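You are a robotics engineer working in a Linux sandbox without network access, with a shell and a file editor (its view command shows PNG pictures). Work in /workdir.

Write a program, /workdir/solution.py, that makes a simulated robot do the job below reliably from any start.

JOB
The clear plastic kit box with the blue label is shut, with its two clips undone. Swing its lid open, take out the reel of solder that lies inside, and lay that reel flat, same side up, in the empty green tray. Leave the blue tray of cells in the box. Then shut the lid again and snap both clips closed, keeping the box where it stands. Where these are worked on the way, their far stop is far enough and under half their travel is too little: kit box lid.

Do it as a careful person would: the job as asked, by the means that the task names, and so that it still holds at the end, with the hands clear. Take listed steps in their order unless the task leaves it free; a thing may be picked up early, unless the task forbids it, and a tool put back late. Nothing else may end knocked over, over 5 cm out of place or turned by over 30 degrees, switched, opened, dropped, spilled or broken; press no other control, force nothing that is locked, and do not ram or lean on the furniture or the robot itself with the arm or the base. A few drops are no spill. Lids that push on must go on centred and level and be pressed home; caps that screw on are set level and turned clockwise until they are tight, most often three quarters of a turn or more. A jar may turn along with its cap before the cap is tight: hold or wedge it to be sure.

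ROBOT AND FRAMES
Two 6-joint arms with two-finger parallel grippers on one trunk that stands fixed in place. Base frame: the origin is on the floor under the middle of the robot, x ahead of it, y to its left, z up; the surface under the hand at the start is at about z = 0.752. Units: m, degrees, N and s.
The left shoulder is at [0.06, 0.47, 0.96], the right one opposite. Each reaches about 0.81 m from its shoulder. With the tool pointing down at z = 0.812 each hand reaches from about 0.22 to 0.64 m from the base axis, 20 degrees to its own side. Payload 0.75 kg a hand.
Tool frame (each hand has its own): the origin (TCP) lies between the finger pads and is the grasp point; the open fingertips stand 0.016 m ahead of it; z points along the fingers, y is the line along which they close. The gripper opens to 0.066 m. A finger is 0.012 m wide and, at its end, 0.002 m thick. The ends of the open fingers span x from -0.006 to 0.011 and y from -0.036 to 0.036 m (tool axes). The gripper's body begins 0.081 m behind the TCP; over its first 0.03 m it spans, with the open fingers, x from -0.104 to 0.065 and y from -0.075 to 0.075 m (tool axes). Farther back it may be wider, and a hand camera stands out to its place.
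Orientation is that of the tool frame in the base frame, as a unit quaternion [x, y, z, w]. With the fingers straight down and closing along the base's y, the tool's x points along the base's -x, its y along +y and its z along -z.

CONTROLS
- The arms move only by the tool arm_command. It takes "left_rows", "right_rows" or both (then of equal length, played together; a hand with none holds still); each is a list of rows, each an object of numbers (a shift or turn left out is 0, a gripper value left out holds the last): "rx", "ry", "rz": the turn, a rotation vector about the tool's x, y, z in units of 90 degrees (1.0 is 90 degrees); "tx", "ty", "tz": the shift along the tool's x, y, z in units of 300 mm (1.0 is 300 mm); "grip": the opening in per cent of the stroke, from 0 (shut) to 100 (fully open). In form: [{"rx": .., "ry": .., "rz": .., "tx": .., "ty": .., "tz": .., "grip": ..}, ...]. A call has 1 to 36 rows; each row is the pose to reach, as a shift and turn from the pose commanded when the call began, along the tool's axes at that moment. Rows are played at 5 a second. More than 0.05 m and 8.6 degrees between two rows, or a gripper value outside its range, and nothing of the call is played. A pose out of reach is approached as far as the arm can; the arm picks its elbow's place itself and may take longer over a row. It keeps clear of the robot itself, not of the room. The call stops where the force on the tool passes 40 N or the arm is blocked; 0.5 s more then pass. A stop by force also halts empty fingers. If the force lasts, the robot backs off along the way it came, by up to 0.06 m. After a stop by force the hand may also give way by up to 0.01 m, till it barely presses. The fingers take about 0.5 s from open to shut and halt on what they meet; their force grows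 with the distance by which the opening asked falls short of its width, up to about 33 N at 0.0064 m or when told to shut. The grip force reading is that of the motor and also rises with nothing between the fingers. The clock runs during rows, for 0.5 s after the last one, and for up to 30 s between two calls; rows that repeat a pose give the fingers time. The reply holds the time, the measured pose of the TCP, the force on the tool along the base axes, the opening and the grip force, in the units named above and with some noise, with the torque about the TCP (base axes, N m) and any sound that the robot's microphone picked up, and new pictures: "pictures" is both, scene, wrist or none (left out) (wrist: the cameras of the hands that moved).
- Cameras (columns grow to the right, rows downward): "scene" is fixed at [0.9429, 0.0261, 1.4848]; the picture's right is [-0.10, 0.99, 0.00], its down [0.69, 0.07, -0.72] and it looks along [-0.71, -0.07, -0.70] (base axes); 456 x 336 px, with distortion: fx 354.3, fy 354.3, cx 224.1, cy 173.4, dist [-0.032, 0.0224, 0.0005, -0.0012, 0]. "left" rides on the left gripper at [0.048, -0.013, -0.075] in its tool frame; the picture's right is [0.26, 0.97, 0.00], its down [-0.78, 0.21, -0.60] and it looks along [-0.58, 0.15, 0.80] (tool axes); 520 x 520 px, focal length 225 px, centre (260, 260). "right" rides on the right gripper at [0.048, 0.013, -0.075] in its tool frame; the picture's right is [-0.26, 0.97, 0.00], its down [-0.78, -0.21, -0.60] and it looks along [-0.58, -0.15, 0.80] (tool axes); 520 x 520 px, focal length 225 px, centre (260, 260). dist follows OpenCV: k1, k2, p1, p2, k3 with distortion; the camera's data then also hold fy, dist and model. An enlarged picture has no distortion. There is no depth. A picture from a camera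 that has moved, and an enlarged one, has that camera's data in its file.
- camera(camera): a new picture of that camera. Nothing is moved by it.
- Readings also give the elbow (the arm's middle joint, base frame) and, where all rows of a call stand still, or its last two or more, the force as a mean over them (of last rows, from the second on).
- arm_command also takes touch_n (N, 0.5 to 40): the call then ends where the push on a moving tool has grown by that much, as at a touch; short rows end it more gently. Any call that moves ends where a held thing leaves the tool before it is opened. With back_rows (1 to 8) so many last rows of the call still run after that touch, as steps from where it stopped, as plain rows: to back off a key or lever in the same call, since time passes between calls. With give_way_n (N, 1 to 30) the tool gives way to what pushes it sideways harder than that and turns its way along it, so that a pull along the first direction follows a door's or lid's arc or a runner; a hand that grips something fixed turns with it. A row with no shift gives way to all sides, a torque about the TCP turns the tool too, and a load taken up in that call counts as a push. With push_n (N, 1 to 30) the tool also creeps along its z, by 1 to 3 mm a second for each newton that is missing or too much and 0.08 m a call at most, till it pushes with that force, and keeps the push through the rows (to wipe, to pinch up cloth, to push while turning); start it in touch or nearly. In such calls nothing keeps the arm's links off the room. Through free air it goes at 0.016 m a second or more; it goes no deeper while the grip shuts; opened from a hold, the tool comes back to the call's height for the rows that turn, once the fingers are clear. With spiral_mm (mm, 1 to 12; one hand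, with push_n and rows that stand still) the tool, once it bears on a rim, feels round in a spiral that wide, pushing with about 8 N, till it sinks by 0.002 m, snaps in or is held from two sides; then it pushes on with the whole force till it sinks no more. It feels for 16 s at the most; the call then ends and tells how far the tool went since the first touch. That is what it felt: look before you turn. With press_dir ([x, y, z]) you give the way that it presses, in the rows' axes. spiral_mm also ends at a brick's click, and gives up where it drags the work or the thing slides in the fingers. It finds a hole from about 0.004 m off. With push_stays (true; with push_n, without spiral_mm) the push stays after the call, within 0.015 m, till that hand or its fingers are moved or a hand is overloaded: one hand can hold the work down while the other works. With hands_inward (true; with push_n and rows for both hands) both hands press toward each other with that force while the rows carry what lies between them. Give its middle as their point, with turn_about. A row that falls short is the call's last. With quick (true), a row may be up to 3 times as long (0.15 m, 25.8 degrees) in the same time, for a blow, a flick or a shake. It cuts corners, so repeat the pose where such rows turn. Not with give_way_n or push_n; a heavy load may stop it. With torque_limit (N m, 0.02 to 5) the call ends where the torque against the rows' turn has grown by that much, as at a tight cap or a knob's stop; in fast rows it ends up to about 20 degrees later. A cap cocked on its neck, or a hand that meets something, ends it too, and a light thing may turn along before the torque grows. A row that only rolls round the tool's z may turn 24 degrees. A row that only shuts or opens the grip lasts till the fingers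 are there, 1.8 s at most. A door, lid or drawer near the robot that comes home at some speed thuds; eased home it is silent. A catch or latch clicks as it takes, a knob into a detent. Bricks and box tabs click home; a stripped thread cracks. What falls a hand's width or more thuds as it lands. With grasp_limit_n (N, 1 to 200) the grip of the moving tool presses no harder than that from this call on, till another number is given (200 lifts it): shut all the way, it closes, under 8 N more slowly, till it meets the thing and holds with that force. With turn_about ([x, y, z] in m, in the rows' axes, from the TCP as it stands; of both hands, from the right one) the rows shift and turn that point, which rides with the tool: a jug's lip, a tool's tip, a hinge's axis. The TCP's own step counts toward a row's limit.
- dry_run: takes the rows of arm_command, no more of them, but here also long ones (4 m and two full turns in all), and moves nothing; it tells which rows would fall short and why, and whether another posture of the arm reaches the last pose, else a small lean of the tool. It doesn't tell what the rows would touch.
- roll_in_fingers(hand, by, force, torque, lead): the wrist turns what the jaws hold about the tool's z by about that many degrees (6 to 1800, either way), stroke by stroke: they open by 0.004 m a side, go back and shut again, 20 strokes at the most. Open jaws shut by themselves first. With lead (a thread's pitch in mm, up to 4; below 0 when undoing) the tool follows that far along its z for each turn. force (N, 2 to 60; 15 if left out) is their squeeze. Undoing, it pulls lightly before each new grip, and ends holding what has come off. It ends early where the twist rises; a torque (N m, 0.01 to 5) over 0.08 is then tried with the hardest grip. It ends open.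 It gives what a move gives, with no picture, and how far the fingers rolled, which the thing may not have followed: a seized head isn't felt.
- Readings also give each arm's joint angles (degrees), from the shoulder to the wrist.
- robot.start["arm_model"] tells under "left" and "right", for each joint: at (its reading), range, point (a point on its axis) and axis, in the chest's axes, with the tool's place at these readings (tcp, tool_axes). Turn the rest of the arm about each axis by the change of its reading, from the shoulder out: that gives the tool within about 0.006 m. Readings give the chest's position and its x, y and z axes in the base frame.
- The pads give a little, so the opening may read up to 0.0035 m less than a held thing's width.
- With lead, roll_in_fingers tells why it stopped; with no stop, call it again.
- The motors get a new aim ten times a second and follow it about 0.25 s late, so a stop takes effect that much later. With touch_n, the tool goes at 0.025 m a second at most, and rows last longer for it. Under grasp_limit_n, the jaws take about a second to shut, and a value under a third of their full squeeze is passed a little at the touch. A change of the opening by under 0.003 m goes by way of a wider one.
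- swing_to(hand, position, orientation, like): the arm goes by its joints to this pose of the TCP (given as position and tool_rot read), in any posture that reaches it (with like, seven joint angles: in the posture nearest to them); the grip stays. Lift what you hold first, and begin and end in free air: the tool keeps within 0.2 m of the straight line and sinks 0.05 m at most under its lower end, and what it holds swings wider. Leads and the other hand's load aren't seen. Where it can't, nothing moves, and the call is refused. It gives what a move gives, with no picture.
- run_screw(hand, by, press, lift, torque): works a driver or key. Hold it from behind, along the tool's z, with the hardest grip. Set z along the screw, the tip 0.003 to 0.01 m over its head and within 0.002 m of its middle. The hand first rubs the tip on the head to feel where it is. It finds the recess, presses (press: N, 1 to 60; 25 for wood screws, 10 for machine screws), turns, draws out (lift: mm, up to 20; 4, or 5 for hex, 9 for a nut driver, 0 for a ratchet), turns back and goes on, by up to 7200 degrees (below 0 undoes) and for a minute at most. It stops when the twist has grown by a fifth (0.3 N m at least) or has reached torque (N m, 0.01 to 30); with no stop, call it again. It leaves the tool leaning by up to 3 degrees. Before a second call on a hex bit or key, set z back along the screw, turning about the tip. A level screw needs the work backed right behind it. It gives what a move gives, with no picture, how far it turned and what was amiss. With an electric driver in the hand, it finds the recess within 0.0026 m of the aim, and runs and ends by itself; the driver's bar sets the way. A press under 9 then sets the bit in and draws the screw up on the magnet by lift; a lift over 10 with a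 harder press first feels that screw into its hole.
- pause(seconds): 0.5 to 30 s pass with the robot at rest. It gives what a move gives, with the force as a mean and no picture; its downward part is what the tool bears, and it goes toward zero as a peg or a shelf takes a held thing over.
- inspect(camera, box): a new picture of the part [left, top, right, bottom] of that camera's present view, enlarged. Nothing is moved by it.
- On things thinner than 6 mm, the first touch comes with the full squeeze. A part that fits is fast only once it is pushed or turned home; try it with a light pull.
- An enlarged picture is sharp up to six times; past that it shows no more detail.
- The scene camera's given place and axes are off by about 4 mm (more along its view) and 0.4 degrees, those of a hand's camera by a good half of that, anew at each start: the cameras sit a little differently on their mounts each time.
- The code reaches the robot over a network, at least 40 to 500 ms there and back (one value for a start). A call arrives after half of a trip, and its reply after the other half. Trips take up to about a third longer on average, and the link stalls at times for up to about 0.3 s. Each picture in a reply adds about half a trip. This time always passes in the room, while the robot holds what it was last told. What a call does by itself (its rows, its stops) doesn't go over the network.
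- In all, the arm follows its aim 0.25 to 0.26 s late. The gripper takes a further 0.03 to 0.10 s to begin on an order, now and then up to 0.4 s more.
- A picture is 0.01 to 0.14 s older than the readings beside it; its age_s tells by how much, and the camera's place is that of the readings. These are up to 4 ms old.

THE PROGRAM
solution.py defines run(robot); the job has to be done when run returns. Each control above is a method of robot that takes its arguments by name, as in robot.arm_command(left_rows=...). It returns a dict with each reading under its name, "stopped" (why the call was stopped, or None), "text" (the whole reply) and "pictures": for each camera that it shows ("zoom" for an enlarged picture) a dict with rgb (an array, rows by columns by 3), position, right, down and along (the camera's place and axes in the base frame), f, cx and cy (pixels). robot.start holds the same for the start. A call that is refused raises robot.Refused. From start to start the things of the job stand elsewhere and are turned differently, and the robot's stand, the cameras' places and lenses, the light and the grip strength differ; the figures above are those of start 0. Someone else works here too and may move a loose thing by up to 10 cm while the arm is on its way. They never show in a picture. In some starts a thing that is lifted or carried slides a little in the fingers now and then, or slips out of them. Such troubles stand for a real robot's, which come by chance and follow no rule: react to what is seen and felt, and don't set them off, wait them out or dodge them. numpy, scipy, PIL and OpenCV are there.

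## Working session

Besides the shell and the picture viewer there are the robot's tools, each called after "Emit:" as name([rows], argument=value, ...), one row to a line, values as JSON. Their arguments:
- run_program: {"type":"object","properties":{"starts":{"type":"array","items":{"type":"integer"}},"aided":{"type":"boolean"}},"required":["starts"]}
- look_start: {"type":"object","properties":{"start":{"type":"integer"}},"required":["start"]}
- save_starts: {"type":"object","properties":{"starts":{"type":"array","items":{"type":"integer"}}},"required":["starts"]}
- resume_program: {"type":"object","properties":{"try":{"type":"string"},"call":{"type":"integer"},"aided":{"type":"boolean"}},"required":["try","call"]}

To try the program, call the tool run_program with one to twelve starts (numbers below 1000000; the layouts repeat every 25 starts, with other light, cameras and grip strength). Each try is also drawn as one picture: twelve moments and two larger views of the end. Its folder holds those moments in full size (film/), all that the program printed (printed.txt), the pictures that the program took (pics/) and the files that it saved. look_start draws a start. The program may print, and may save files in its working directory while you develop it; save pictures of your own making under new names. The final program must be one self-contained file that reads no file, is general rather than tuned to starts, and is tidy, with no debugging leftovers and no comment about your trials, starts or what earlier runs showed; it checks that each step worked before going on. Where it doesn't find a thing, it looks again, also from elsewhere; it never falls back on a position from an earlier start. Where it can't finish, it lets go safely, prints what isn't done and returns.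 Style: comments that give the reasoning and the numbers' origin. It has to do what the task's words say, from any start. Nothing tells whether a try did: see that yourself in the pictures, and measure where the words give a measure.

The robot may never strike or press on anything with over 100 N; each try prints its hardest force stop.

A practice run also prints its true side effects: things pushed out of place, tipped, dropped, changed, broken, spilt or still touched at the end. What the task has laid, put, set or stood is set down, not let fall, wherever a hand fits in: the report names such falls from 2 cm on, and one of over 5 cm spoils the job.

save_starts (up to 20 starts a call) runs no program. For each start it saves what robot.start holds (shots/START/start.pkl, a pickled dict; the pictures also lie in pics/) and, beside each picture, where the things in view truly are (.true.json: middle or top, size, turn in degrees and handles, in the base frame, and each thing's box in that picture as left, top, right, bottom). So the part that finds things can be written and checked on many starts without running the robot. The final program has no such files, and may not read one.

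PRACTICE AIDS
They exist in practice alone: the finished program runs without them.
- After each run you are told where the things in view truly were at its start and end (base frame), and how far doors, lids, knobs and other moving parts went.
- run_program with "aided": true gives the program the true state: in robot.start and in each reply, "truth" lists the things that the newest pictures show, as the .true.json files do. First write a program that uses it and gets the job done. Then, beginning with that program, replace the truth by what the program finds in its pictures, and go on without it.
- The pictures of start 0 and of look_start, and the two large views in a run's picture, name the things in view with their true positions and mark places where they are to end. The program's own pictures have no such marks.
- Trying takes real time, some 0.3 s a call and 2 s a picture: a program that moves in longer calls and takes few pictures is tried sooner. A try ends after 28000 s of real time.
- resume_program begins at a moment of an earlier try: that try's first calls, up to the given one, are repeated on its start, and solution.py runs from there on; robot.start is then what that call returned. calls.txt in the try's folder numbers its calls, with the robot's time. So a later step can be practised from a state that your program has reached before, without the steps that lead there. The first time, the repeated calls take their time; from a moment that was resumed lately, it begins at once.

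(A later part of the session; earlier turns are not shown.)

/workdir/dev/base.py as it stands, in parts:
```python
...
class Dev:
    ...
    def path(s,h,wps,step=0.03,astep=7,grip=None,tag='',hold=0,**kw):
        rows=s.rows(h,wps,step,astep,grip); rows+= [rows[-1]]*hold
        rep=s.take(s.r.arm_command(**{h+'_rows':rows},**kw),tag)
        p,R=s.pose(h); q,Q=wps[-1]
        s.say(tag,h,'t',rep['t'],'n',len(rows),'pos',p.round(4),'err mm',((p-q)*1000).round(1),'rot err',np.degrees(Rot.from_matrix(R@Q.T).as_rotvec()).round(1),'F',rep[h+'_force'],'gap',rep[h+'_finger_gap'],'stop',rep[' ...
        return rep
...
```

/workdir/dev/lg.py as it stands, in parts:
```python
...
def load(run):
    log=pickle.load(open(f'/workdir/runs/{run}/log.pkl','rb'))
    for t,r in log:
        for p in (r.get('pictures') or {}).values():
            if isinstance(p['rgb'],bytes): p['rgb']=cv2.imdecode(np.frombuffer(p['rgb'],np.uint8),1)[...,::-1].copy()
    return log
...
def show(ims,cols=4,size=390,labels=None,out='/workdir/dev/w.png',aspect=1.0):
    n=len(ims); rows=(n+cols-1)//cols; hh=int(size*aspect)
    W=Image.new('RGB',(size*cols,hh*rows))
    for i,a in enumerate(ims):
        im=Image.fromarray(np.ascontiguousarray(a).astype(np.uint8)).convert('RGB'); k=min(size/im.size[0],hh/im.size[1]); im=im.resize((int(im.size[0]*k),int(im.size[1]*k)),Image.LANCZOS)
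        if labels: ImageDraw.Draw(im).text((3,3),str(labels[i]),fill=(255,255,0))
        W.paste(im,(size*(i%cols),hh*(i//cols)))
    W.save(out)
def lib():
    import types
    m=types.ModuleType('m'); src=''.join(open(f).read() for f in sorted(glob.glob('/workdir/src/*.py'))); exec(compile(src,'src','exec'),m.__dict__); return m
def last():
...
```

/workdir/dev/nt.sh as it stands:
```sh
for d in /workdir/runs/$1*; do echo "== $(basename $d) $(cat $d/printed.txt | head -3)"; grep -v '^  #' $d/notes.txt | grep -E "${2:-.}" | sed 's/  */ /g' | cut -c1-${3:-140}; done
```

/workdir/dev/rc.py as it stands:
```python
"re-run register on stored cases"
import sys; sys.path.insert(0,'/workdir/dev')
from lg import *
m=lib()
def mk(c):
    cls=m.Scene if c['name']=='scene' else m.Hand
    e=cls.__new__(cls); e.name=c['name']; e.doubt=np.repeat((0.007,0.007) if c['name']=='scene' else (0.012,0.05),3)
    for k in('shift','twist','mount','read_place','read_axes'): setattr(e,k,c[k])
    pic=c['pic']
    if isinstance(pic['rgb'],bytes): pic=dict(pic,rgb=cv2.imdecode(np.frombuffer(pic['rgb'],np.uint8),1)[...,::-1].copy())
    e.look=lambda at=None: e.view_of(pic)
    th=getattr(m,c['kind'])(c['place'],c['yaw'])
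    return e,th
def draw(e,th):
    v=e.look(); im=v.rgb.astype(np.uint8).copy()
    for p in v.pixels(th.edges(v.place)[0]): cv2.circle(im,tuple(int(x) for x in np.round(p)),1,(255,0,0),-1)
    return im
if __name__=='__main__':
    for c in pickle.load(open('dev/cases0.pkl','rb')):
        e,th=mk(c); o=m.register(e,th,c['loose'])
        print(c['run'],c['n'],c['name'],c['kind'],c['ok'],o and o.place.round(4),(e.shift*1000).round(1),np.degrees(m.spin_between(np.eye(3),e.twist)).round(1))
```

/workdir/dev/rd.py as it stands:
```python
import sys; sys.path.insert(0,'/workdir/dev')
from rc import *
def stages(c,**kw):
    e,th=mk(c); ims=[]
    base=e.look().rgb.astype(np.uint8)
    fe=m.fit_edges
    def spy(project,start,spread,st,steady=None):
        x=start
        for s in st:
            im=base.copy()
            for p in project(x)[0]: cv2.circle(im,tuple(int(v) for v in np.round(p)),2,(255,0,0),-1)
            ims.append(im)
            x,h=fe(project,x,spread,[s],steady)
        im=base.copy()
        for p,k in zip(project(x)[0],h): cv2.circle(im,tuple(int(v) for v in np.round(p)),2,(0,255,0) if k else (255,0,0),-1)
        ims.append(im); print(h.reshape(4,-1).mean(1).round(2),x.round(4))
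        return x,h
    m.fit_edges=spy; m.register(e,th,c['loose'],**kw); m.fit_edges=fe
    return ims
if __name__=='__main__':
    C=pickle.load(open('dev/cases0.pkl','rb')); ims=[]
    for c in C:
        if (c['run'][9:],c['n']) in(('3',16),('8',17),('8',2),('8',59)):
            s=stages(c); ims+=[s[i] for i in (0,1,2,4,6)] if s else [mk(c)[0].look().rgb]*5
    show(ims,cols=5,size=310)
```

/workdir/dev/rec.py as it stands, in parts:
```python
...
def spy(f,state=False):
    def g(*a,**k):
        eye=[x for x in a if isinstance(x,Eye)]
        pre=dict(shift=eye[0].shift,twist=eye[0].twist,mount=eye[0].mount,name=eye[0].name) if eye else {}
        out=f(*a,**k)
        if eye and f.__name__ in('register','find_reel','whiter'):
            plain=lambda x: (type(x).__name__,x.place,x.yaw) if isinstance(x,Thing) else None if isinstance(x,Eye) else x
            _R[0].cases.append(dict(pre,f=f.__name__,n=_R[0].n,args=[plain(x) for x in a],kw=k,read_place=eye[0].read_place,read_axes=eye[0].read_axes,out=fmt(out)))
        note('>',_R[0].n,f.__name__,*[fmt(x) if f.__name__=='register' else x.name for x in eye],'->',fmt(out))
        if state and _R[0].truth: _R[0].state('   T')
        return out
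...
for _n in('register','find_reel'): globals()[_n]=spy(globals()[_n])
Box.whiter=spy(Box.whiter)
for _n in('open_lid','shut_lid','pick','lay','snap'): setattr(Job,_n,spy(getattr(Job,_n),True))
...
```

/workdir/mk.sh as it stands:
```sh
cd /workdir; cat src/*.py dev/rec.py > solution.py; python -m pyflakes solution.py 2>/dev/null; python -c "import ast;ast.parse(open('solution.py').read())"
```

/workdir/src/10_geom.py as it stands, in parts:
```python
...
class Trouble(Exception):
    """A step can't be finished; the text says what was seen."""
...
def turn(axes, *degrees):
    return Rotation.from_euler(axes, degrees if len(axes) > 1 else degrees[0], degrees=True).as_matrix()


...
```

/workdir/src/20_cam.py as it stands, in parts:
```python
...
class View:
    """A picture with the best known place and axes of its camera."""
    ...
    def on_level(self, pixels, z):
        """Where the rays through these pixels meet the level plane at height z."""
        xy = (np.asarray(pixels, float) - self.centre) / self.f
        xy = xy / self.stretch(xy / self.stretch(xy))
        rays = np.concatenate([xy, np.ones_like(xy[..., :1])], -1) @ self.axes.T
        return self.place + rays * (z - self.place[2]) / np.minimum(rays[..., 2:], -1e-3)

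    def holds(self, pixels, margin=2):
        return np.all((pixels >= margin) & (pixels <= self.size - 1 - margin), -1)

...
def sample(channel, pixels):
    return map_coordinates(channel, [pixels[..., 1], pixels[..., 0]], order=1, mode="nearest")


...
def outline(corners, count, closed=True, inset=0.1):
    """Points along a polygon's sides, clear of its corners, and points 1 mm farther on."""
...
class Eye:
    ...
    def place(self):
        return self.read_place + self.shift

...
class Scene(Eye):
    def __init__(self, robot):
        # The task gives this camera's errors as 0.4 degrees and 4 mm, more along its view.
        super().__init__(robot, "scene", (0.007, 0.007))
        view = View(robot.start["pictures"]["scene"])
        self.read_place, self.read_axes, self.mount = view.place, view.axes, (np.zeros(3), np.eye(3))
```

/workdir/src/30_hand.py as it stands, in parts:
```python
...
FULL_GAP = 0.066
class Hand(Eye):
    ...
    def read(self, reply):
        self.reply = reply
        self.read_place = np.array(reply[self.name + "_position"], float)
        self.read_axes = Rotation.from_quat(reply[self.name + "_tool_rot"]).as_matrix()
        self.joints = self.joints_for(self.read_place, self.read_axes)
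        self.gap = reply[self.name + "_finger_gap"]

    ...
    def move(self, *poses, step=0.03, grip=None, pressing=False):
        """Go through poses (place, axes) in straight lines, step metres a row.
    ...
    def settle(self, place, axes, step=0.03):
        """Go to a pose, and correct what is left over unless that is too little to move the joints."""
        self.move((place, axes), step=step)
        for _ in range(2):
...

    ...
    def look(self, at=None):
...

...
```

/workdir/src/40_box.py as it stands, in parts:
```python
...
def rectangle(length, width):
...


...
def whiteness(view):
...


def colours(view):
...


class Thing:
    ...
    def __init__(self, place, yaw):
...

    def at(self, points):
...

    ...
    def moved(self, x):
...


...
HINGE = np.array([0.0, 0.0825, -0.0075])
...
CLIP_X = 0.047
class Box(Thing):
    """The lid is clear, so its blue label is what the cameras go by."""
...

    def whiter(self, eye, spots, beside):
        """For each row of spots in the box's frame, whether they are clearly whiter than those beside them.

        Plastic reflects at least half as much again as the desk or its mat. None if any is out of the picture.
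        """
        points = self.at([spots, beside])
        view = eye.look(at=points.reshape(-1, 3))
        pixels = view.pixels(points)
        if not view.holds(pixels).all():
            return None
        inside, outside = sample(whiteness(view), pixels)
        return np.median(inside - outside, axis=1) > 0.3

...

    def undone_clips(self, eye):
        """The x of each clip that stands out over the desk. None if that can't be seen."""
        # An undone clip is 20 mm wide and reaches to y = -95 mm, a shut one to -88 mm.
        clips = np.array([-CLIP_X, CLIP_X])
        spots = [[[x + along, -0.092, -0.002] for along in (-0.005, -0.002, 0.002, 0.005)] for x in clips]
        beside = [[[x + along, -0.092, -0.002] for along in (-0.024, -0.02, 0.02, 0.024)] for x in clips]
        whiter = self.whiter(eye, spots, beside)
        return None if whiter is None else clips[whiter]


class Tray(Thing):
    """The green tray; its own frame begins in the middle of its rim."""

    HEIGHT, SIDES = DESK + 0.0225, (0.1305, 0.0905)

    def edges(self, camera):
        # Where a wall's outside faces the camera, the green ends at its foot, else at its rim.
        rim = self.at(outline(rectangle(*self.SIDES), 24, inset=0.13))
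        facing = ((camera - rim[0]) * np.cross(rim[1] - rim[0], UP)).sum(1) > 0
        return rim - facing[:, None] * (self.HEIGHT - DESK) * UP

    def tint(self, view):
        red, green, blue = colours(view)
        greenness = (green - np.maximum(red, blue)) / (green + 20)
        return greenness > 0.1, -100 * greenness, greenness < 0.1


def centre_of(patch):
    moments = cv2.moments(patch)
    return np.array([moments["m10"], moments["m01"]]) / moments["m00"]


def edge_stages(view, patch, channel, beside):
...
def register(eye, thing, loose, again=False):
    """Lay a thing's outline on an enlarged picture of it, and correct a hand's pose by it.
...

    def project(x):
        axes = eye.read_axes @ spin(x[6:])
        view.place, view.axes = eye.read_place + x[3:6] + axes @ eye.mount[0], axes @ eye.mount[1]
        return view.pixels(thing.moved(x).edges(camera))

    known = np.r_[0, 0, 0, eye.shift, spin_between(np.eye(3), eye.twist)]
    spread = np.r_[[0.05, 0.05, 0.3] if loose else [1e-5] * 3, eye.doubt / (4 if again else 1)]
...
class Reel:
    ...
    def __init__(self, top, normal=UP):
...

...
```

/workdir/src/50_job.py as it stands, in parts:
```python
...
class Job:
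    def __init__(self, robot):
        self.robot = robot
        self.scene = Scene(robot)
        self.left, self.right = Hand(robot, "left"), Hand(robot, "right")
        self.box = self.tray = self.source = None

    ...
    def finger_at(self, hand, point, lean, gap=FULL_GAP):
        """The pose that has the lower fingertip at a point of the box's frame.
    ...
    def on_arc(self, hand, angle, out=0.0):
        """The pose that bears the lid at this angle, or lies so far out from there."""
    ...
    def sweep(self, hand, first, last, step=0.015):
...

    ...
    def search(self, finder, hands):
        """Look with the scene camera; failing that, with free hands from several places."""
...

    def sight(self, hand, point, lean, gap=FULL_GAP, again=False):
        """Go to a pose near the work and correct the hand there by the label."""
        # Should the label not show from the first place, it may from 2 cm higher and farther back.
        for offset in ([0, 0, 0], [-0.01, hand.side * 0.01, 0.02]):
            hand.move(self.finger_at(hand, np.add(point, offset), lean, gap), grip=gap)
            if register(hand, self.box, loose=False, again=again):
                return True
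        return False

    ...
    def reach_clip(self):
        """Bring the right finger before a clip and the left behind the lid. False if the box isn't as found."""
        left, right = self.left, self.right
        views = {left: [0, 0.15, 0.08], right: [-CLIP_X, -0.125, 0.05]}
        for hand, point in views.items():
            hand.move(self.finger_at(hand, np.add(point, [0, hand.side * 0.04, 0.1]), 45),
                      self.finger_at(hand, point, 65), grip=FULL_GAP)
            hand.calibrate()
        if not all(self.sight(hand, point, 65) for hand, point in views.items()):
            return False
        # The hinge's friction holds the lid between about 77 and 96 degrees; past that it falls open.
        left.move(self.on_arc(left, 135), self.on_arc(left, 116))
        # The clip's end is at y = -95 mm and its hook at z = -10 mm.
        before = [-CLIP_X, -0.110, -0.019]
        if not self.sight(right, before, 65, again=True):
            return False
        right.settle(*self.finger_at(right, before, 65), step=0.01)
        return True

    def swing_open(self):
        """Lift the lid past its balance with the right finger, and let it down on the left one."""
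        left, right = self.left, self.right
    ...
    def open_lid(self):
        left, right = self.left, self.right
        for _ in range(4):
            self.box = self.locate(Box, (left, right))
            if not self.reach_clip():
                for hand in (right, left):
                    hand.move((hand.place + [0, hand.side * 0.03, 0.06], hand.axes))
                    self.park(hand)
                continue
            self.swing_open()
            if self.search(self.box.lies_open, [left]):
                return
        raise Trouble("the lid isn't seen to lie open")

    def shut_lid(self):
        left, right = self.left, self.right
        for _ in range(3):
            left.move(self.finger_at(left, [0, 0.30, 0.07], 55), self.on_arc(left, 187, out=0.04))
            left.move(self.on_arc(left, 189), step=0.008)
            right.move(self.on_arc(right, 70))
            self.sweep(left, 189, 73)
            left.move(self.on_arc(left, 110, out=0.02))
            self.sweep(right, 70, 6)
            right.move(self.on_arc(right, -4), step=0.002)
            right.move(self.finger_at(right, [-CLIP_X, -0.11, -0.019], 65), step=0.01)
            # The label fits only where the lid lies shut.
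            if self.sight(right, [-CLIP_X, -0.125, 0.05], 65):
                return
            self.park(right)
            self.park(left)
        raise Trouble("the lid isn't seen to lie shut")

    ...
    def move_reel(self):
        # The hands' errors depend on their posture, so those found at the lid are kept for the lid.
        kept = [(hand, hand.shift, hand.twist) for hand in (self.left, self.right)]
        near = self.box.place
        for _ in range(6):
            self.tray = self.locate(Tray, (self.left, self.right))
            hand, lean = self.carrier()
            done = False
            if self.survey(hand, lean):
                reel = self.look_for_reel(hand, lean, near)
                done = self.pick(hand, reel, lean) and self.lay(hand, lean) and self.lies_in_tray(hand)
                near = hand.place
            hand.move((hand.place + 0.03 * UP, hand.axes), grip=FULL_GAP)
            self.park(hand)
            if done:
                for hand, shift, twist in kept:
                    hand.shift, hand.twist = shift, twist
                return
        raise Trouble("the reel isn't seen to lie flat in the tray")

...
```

Emit:
run_program(starts=[18], aided=true)

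```text
start 18: the program ran to its end; ended at 107 s after 57 calls; force stops 0; side effects: none; picture: runs/016_start18/film.png
truly, at the start (base frame, m): kit box lid middle [0.324, 0.008, 0.791], turned to -0.0 degrees (shut 0.0, open 186.0); reel of solder middle [0.36, 0.0, 0.766], turned -90.0 degrees; parts tray top [0.601, 0.013, 0.754], turned -73.0 degrees; right kit box clip middle [0.372, -0.083, 0.787], turned to 80.0 degrees (shut 0.0, open 80.0); left kit box clip middle [0.278, -0.083, 0.786], turned to 80.0 degrees (shut 0.0, open 80.0); yellow wire reel middle [0.33, 0.15, 0.763], turned -90.0 degrees; fresh alkaline cell middle [0.275, 0.042, 0.761], turned 0.0 degrees; fresh alkaline cell middle [0.275, 0.025, 0.761], turned 0.0 degrees; clear kit box middle [0.325, 0.009, 0.769], turned 0.0 degrees; fresh alkaline cell middle [0.275, 0.008, 0.761], turned 0.0 degrees; fresh alkaline cell middle [0.275, -0.009, 0.761], turned 0.0 degrees; tray of fresh cells middle [0.275, 0.0, 0.76], turned 0.0 degrees; fresh alkaline cell middle [0.275, -0.026, 0.761], turned 0.0 degrees; fresh alkaline cell middle [0.275, -0.043, 0.761], turned 0.0 degrees; sealed controller board pack middle [0.486, -0.259, 0.76], turned 0.0 degrees; sealed character display pack middle [0.429, -0.364, 0.761], turned 0.0 degrees
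truly, at the end (base frame, m): kit box lid middle [0.324, 0.173, 0.777], turned to 181.5 degrees (shut 0.0, open 186.0); reel of solder middle [0.36, 0.0, 0.766], turned -90.0 degrees; parts tray top [0.601, 0.013, 0.754], turned -73.0 degrees; left kit box clip middle [0.277, 0.265, 0.779], turned to 80.0 degrees (shut 0.0, open 80.0); yellow wire reel middle [0.33, 0.15, 0.763], turned -90.0 degrees; fresh alkaline cell middle [0.274, -0.043, 0.761], turned 0.0 degrees; sealed controller board pack middle [0.486, -0.259, 0.76], turned 0.0 degrees; fresh alkaline cell middle [0.274, -0.026, 0.761], turned 0.0 degrees; sealed character display pack middle [0.429, -0.364, 0.761], turned 0.0 degrees; fresh alkaline cell middle [0.274, 0.042, 0.761], turned 0.0 degrees; fresh alkaline cell middle [0.274, -0.009, 0.761], turned 0.0 degrees; ultrasonic sensor middle [0.496, -0.309, 0.759], turned -103.0 degrees; fresh alkaline cell middle [0.274, 0.025, 0.761], turned 0.0 degrees; clear kit box middle [0.325, 0.008, 0.769], turned 0.0 degrees; tray of fresh cells middle [0.274, 0.0, 0.76], turned 0.0 degrees; fresh alkaline cell middle [0.274, 0.008, 0.761], turned 0.0 degrees
truly, parts that move: kit box lid turns from 0 (shut) to 186 (open) degrees: -0 at the start, -0 to 181.5 on the way, 181.5 at the end; right kit box clip turns from 0 (shut) to 80 (open) degrees: 80 at the start, 80 to 80 on the way, 80 at the end; left kit box clip turns from 0 (shut) to 80 (open) degrees: 80 at the start, 80 to 80 on the way, 80 at the end
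Stopped: x. Not done: open the lid, lay the reel in the tray, shut the lid, snap the clips.
```

```bash
cd /workdir; sh dev/nt.sh 016_start18 | cut -c1-90
```

```text
== 016_start18 Stopped: x. Not done: open the lid, lay the reel in the tray, shut the lid,
> 2 register scene -> Box [0.3187 0.0086] -0.1
> 9 register l[[-10.3 -6.7 -7.2] [-1.1 2.7 1.4]] -> Box [0.3187 0.0086] -0.1
> 12 register r[[12. 2.2 7.4] [-2.8 -1.6 0.8]] -> Box [0.3187 0.0086] -0.1
> 16 register r[[12.8 2.7 7.6] [-2.5 -2. 0.8]] -> Box [0.3187 0.0086] -0.1
(0.015, 178) lid 172.8 [80.0, 80.0] box [0.325, 0.008] 0.0 reel [0.36, 0.0, 0.766] 1
 up lid 113.4 [80.0, 80.0] box [0.325, 0.008] 0.0 reel [0.36, 0.0, 0.766] 1
(0.015, 178) lid 173.7 [80.0, 80.0] box [0.325, 0.008] 0.0 reel [0.36, 0.0, 0.766] 1
 up lid 112.5 [80.0, 80.0] box [0.325, 0.008] 0.0 reel [0.36, 0.0, 0.766] 1
(0.015, 150) lid 145.9 [80.0, 80.0] box [0.325, 0.008] 0.0 reel [0.36, 0.0, 0.766] 1
 up lid 113.4 [80.0, 80.0] box [0.325, 0.008] 0.0 reel [0.36, 0.0, 0.766] 1
(0.015, 165) lid 160.6 [80.0, 80.0] box [0.325, 0.008] 0.0 reel [0.36, 0.0, 0.766] 1
 up lid 113.3 [80.0, 80.0] box [0.325, 0.008] 0.0 reel [0.36, 0.0, 0.766] 1
(0.022, 178) lid 172.6 [80.0, 80.0] box [0.325, 0.008] 0.0 reel [0.36, 0.0, 0.766] 1
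 up lid 113.8 [80.0, 80.0] box [0.325, 0.008] 0.0 reel [0.36, 0.0, 0.766] 1
(0.022, 150) lid 146.2 [80.0, 80.0] box [0.325, 0.008] 0.0 reel [0.36, 0.0, 0.766] 1
 up lid 113.3 [80.0, 80.0] box [0.325, 0.008] 0.0 reel [0.36, 0.0, 0.766] 1
(0.008, 178) lid 172.4 [80.0, 80.0] box [0.325, 0.008] 0.0 reel [0.36, 0.0, 0.766] 1
 up lid 113.9 [80.0, 80.0] box [0.325, 0.008] 0.0 reel [0.36, 0.0, 0.766] 1
(0.008, 178) lid 173.1 [80.0, 80.0] box [0.325, 0.008] 0.0 reel [0.36, 0.0, 0.766] 1
 up lid 112.7 [80.0, 80.0] box [0.325, 0.008] 0.0 reel [0.36, 0.0, 0.766] 1
```

```bash
cd /workdir; python - <<'E'
import sys; sys.path.insert(0,'/workdir/dev')
from lg import *
m=lib(); ims=[];ims2=[]; keep=[]
for run in('014_start18','014_start3','014_start17','014_start8'):
    log={r['_call'][0]:r for t,r in load(run)[1:]}
    C=[c for c in pickle.load(open(f'runs/{run}/cases.pkl','rb')) if c['f']=='whiter' and c['name']!='right']
    for c in C[:1]+[c for c in C if c['name']=='left'][:1]:
        v=m.View(log[c['n']]['pictures']['zoom']); r,g,b=m.colours(v); q=(b-r)/(b+r+40)
        w=np.minimum(r,b); bright=w>0.6*np.percentile(w,90); q0=np.median(q[bright])
        print(run,c['name'],q0.round(3),np.percentile(q[bright],[5,25,75,90,97]).round(3))
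        ims.append(np.dstack([np.clip(128+(q-q0)*1000,0,255)*bright]*3)); ims2.append(np.dstack([255*(bright&(q>q0+0.03))]*3))
        keep.append(dict(c,pic=log[c['n']]['pictures']['zoom'],run=run))
pickle.dump(keep,open('dev/cases1.pkl','wb'))
show(ims+ims2,cols=5,size=310)
E
```

```text
014_start18 scene -0.09 [-0.104 -0.095 -0.081 -0.032 -0.029]
014_start18 left -0.052 [-0.065 -0.057 -0.041  0.014  0.018]
014_start3 scene -0.091 [-0.107 -0.099 -0.078 -0.027 -0.02 ]
014_start3 left -0.103 [-0.116 -0.111 -0.086 -0.036 -0.025]
014_start17 scene -0.093 [-0.103 -0.098 -0.073 -0.029 -0.023]
014_start8 scene -0.112 [-0.119 -0.115 -0.1   -0.064 -0.041]
```

View /workdir/dev/w.png

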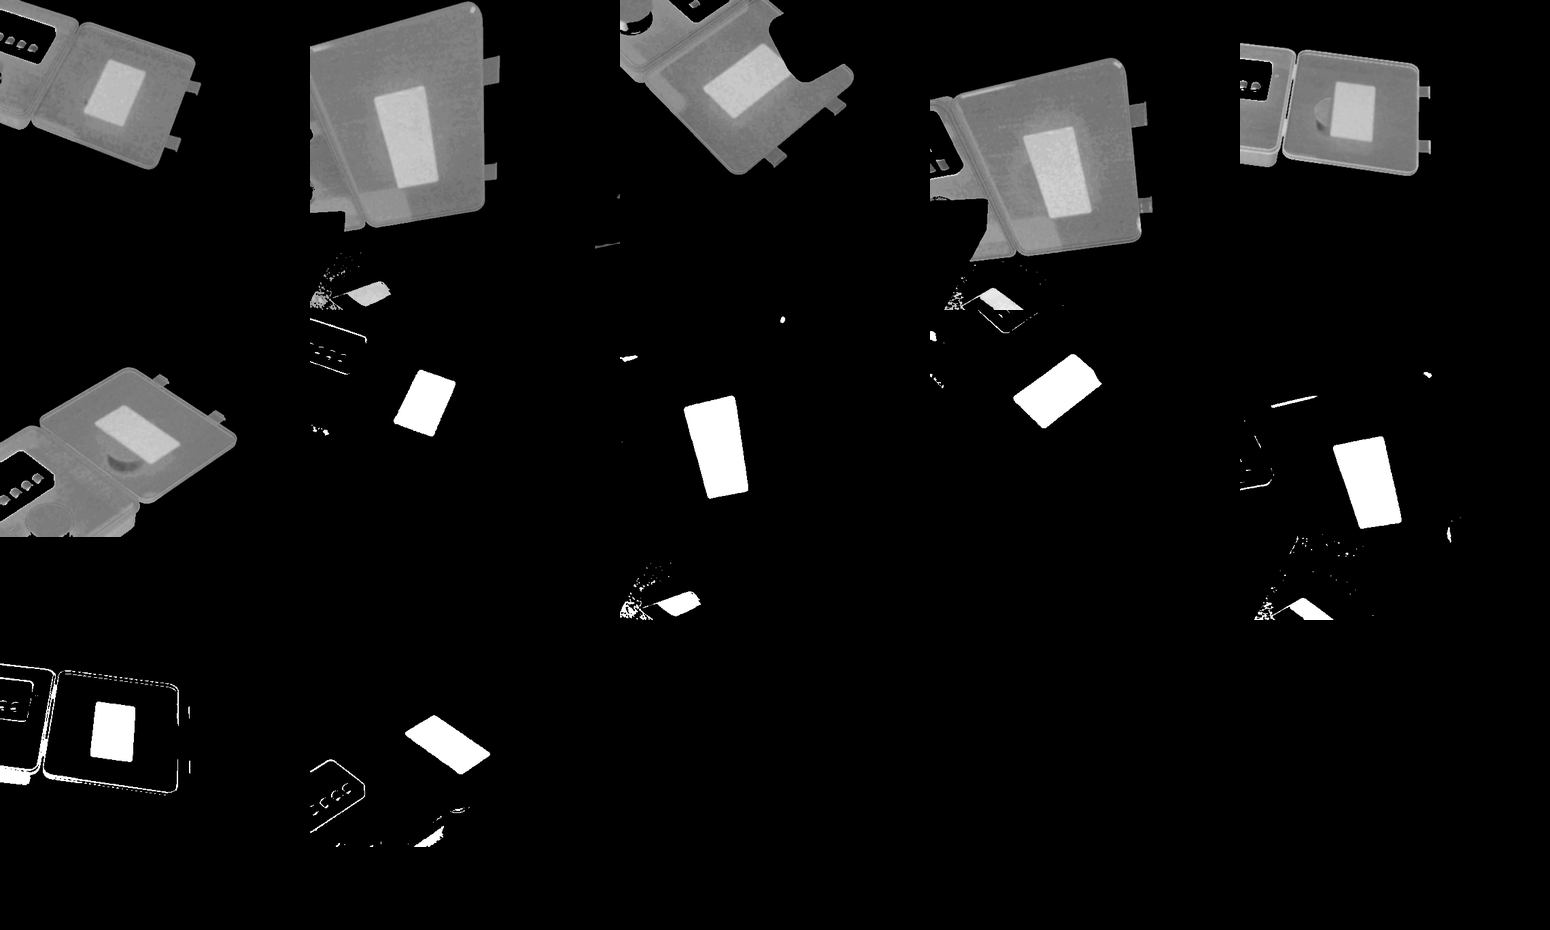

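```bash
cd /workdir; cat > dev/ed.py <<'E'
def sub(f,a,b):
    s=open(f).read(); assert s.count(a)==1,(f,a,s.count(a)); open(f,'w').write(s.replace(a,b))
def between(f,a,b,new):
    s=open(f).read(); i=s.index(a); j=s.index(b,i) if b else len(s); open(f,'w').write(s[:i]+new+s[j:])
G,C,H,B,J=['/workdir/src/'+x for x in('10_geom.py','20_cam.py','30_hand.py','40_box.py','50_job.py')]
E
python - <<'E'
import sys; sys.path.insert(0,'dev')
from ed import *
between(B,'    def whiter(','class Tray(','''    def undone_clips(self, eye):
        """The x of each clip that stands out over the desk; None if they aren't both in the picture."""
        # An undone clip is 20 mm wide and reaches to y = -95 mm, a shut one to -88 mm.
        clips = np.array([-CLIP_X, CLIP_X])
        spots = self.at([[[[x + along, -0.092, -0.002] for along in row] for x in clips]
                         for row in ((-0.005, -0.002, 0.002, 0.005), (-0.024, -0.02, 0.02, 0.024))])
        view = eye.look(at=spots.reshape(-1, 3))
        pixels = view.pixels(spots)
        if not view.holds(pixels).all():
            return None
        # The plastic is over twice as white as the desk or its mat; a third more is no chance.
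        on, beside = sample(whiteness(view), pixels)
        return clips[np.median(on - beside, axis=1) > 0.3]


class OpenBox(Box):
    """With the lid laid back, to its stop at some 182 degrees, the label shows its pale back."""

    def edges(self, camera):
        points = outline(rectangle(*self.SIDES)[::-1], 24)
        return self.at((points - HINGE) @ turn("x", -182).T + HINGE)

    def tint(self, view):
        red, _, blue = colours(view)
        blueness = (blue - red) / (blue + red + 40)
        milky = np.minimum(red, blue) > 0.6 * np.percentile(np.minimum(red, blue), 90)
        # The back is bluer than the lid round it by 0.06. The lid's thin rim may be as blue, and is wiped out.
        mask = milky & (blueness > np.median(blueness[milky]) + 0.03)
        return cv2.morphologyEx(mask.astype(np.uint8), cv2.MORPH_OPEN, np.ones((5, 5))), -300 * blueness, milky


''')
sub(B,'''                project(x)
                pixel = view.pixels(thing.moved(x).place)
                project(known)
                x[:2] = (view.on_level(pixel, thing.HEIGHT) - thing.place)[:2]
''','''                project(x)
                seen = thing.moved(x).edges(camera)[0].mean(0)
                pixel = view.pixels(seen)
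                project(known)
                x[:2] += (view.on_level(pixel, seen[2]) - seen)[:2]
''')
sub(C,'''        # The task gives this camera's errors as 0.4 degrees and 4 mm, more along its view.
        super().__init__(robot, "scene", (0.007, 0.007))''','''        # The task gives this camera's errors as 4 mm, more along its view. Its 0.4 degrees are left
        # as they are: they shift all that it sees alike, and the hands correct themselves to that.
        super().__init__(robot, "scene", (0.007, 0.001))''')
sub(J,'''    def sight(self, hand, point, lean, gap=FULL_GAP, again=False):
        """Go to a pose near the work and correct the hand there by the label."""''','''    def sight(self, hand, point, lean, gap=FULL_GAP, loose=False, again=False):
        """Go to a pose near the work and lay the label on its picture there, as register does."""''')
sub(J,'''            if register(hand, self.box, loose=False, again=again):
                return True''','''            box = register(hand, self.box, loose, again)
            if box:
                self.box = box
                return True''')
sub(J,'''        right.settle(*self.finger_at(right, before, 65), step=0.01)
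        return True
''','''        right.settle(*self.finger_at(right, before, 65), step=0.01)
        # The hands' errors depend on their posture, so those found here are kept for shutting the lid.
        self.at_lid = [(hand, hand.shift, hand.twist) for hand in (left, right)]
        return True
''')
sub(J,'''        # The hands' errors depend on their posture, so those found at the lid are kept for the lid.
        kept = [(hand, hand.shift, hand.twist) for hand in (self.left, self.right)]
''','')
sub(J,'''                for hand, shift, twist in kept:
                    hand.shift, hand.twist = shift, twist
''','')
sub(J,'''            if self.search(self.box.lies_open, [left]):
                return
        raise Trouble("the lid isn't seen to lie open")

    def shut_lid(self):
        left, right = self.left, self.right
''','''            if self.lies_open():
                return
        raise Trouble("the lid isn't seen to lie open")

    def lies_open(self):
        """Look for the label's back. Only the fixed camera can tell a shift of the box from its own error."""
        opened = OpenBox(self.box.place, self.box.yaw)
        box = self.search(lambda eye: register(eye, opened, loose=eye is self.scene), [self.left])
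        if box:
            self.box = Box(box.place, box.yaw)
        return box is not None

    def shut_lid(self):
        left, right = self.left, self.right
        if not self.lies_open():
            raise Trouble("the open lid isn't seen")
        for hand, shift, twist in self.at_lid:
            hand.shift, hand.twist = shift, twist
''')
sub(J,'''            right.move(self.on_arc(right, 70))
            self.sweep(left, 189, 73)''','''            # The lid is 3 degrees thick and falls from 77; the rest is room, or the fingers would wrench the box.
            right.move(self.on_arc(right, 62))
            self.sweep(left, 189, 73)''')
sub(J,"self.sweep(right, 70, 6)","self.sweep(right, 62, 6)")
sub(J,"if self.sight(right, [-CLIP_X, -0.125, 0.05], 65):","if self.sight(right, [-CLIP_X, -0.125, 0.05], 65, loose=True, again=True):")
sub(J,"self.box = self.tray = self.source = None","self.box = self.tray = self.at_lid = self.source = None")
sub('dev/rec.py',"Box.whiter=spy(Box.whiter)","Box.undone_clips=spy(Box.undone_clips)")
sub('dev/rec.py',"'whiter')","'undone_clips')")
sub('dev/rc.py',"(0.007,0.007)","(0.007,0.001)")
E
python dev/rc.py | grep "scene.*True" | grep -v "8 [4-9]"; python - <<'E'
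import sys; sys.path.insert(0,'/workdir/dev')
from rc import *
for c in pickle.load(open('dev/cases1.pkl','rb')):
    log={r['_call'][0]:r for t,r in load(c['run'])[1:]}
    c0=[x for x in pickle.load(open(f"runs/{c['run']}/cases.pkl",'rb')) if x['f']=='register' and x['out']!='None'][0]
    e,th=mk(dict(c0,kind='Box',place=c0['args'][1][1],yaw=c0['args'][1][2],pic=log[c0['n']]['pictures']['zoom'])); b=m.register(e,th,True)
    e,th=mk(dict(c,kind='OpenBox',place=b.place,yaw=b.yaw)); o=m.register(e,th,c['name']=='scene')
    print(c['run'],c['name'],b.place.round(4),round(b.yaw,2),o and ((o.place-b.place)*1000).round(1),o and round(o.yaw-b.yaw,2),e.shift.round(4))
E
```

```text
013_start3 2 scene Box True [ 0.3644 -0.0568  0.7925] [0. 0. 0.] [0. 0. 0.]
013_start8 3 scene Box True [ 0.321  -0.1032  0.7925] [0. 0. 0.] [0. 0. 0.]
013_start8 37 scene Tray True [ 0.5513 -0.0326  0.7745] [0. 0. 0.] [0. 0. 0.]
013_start17 2 scene Box True [0.3357 0.1102 0.7925] [0. 0. 0.] [0. 0. 0.]
013_start17 33 scene Tray True [0.6237 0.1621 0.7745] [0. 0. 0.] [0. 0. 0.]
013_start17 49 scene Tray True [0.6237 0.162  0.7745] [0. 0. 0.] [0. 0. 0.]
014_start18 scene [0.3187 0.0086 0.7925] -0.27 [-1.  -7.6  0. ] 0.36 [0. 0. 0.]
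014_start18 left [0.3187 0.0086 0.7925] -0.27 [-0. -0.  0.] 0.0 [ 0.0047  0.0085 -0.0123]
014_start3 scene [ 0.3644 -0.0568  0.7925] -0.26 None None [0. 0. 0.]
014_start3 left [ 0.3644 -0.0568  0.7925] -0.26 [-0.  0.  0.] -0.0 [-0.0036 -0.0157 -0.0121]
014_start17 scene [0.3357 0.1102 0.7925] 0.01 [-1.8 -0.5  0. ] 0.32 [0. 0. 0.]
014_start8 scene [ 0.321  -0.1032  0.7925] 0.61 None None [0. 0. 0.]
```

```bash
cd /workdir; python - <<'E'
import sys; sys.path.insert(0,'/workdir/dev')
from rd import *
ims=[]
for c in pickle.load(open('dev/cases1.pkl','rb')):
    if c['name']!='scene': continue
    log={r['_call'][0]:r for t,r in load(c['run'])[1:]}
    c0=[x for x in pickle.load(open(f"runs/{c['run']}/cases.pkl",'rb')) if x['f']=='register' and x['out']!='None'][0]
    e,th=mk(dict(c0,kind='Box',place=c0['args'][1][1],yaw=c0['args'][1][2],pic=log[c0['n']]['pictures']['zoom'])); b=m.register(e,th,True)
    s=stages(dict(c,kind='OpenBox',place=b.place,yaw=b.yaw,loose=True)); ims+=s[6:7]
show(ims,cols=4,size=390,aspect=0.75)
E
```

```text
[0.96 0.96 1.   1.  ] [ 0.0168 -0.0034  0.0063 -0.0003  0.0001 -0.0232 -0.0001 -0.      0.    ]
[1.  1.  1.  0.5] [ 0.0128  0.0143  0.0003 -0.0003 -0.0003 -0.0262 -0.0004 -0.0001  0.0001]
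[1. 1. 1. 1.] [ 0.0067 -0.001   0.0055 -0.0001  0.     -0.0105  0.0007 -0.      0.    ]
[0.54 1.   1.   1.  ] [ 0.0183 -0.0185  0.0017 -0.0004  0.0004 -0.0256 -0.0005 -0.0003  0.0003]
```

View /workdir/dev/w.png

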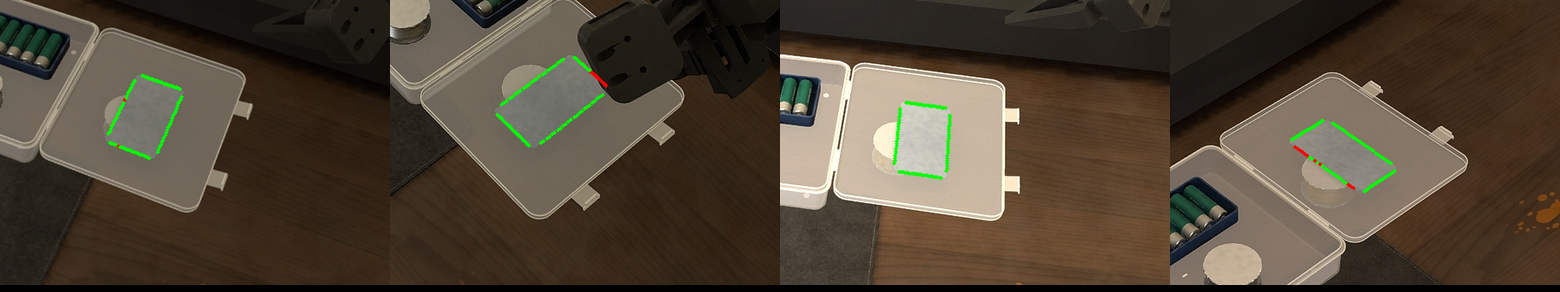

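```bash
cd /workdir; python - <<'E'
import sys; sys.path.insert(0,'dev')
from ed import *
sub(B,'''the label shows its pale back."""
''','''the label shows its pale back."""

    SIDES = (0.096, 0.0525)
''')
sub(C,'(0.007, 0.001)','(0.01, 0.001)')
sub('dev/rc.py',"(0.007,0.001)","(0.01,0.001)")
E
python - <<'E'
import sys; sys.path.insert(0,'/workdir/dev')
from rd import *
for c in pickle.load(open('dev/cases1.pkl','rb')):
    log={r['_call'][0]:r for t,r in load(c['run'])[1:]}
    c0=[x for x in pickle.load(open(f"runs/{c['run']}/cases.pkl",'rb')) if x['f']=='register' and x['out']!='None'][0]
    c00=dict(c0,kind='Box',place=c0['args'][1][1],yaw=c0['args'][1][2],pic=log[c0['n']]['pictures']['zoom'],loose=True)
    e,th=mk(c00); b=m.register(e,th,True)
    if c['name']=='scene': stages(c00); stages(dict(c,kind='OpenBox',place=b.place,yaw=b.yaw,loose=True))
    e,th=mk(dict(c,kind='OpenBox',place=b.place,yaw=b.yaw)); o=m.register(e,th,c['name']=='scene')
    print('   ',c['run'],c['name'],o and ((o.place-b.place)*1000).round(1),o and round(o.yaw-b.yaw,2),e.shift.round(4))
E
sh mk.sh
```

```text
[1. 1. 1. 1.] [ 0.009   0.0052 -0.0003 -0.0004 -0.0002 -0.0136  0.0008  0.0007 -0.0007]
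[0.96 0.92 1.   1.  ] [ 0.0041 -0.0064  0.0067 -0.0002  0.0003 -0.0062 -0.0003 -0.0002  0.0002]
    014_start18 scene [-0.9 -7.7  0. ] 0.39 [0. 0. 0.]
    014_start18 left [-0. -0.  0.] 0.0 [ 0.0094  0.012  -0.0023]
[1. 1. 1. 1.] [ 0.01    0.0153  0.0036 -0.0004 -0.0006 -0.0205 -0.0005  0.0012 -0.0012]
[1.  1.  1.  0.5] [ 0.0038  0.0058 -0.0026 -0.0002 -0.0002 -0.0095 -0.0001 -0.0003  0.0003]
    014_start3 scene [-1.2  1.6  0. ] -0.15 [0. 0. 0.]
    014_start3 left [-0.  0.  0.] 0.0 [-0.0031 -0.0098 -0.0024]
[1. 1. 1. 1.] [-0.0017 -0.0001  0.0054  0.0001  0.     -0.0005  0.0018  0.0004 -0.0004]
[1. 1. 1. 1.] [-0.0082 -0.0003  0.0051  0.0003  0.      0.0069  0.0003 -0.0001  0.0001]
    014_start17 scene [-1.9 -0.5  0. ] 0.29 [0. 0. 0.]
[1. 1. 1. 1.] [ 0.0068 -0.0065  0.0169 -0.0003  0.0003 -0.0113  0.0004 -0.0006  0.0007]
[0.71 1.   1.   1.  ] [ 0.005  -0.0032  0.0047 -0.0002  0.0001 -0.0069  0.0001 -0.0001  0.0001]
    014_start8 scene [0.5 2.  0. ] 0.27 [0. 0. 0.]
```

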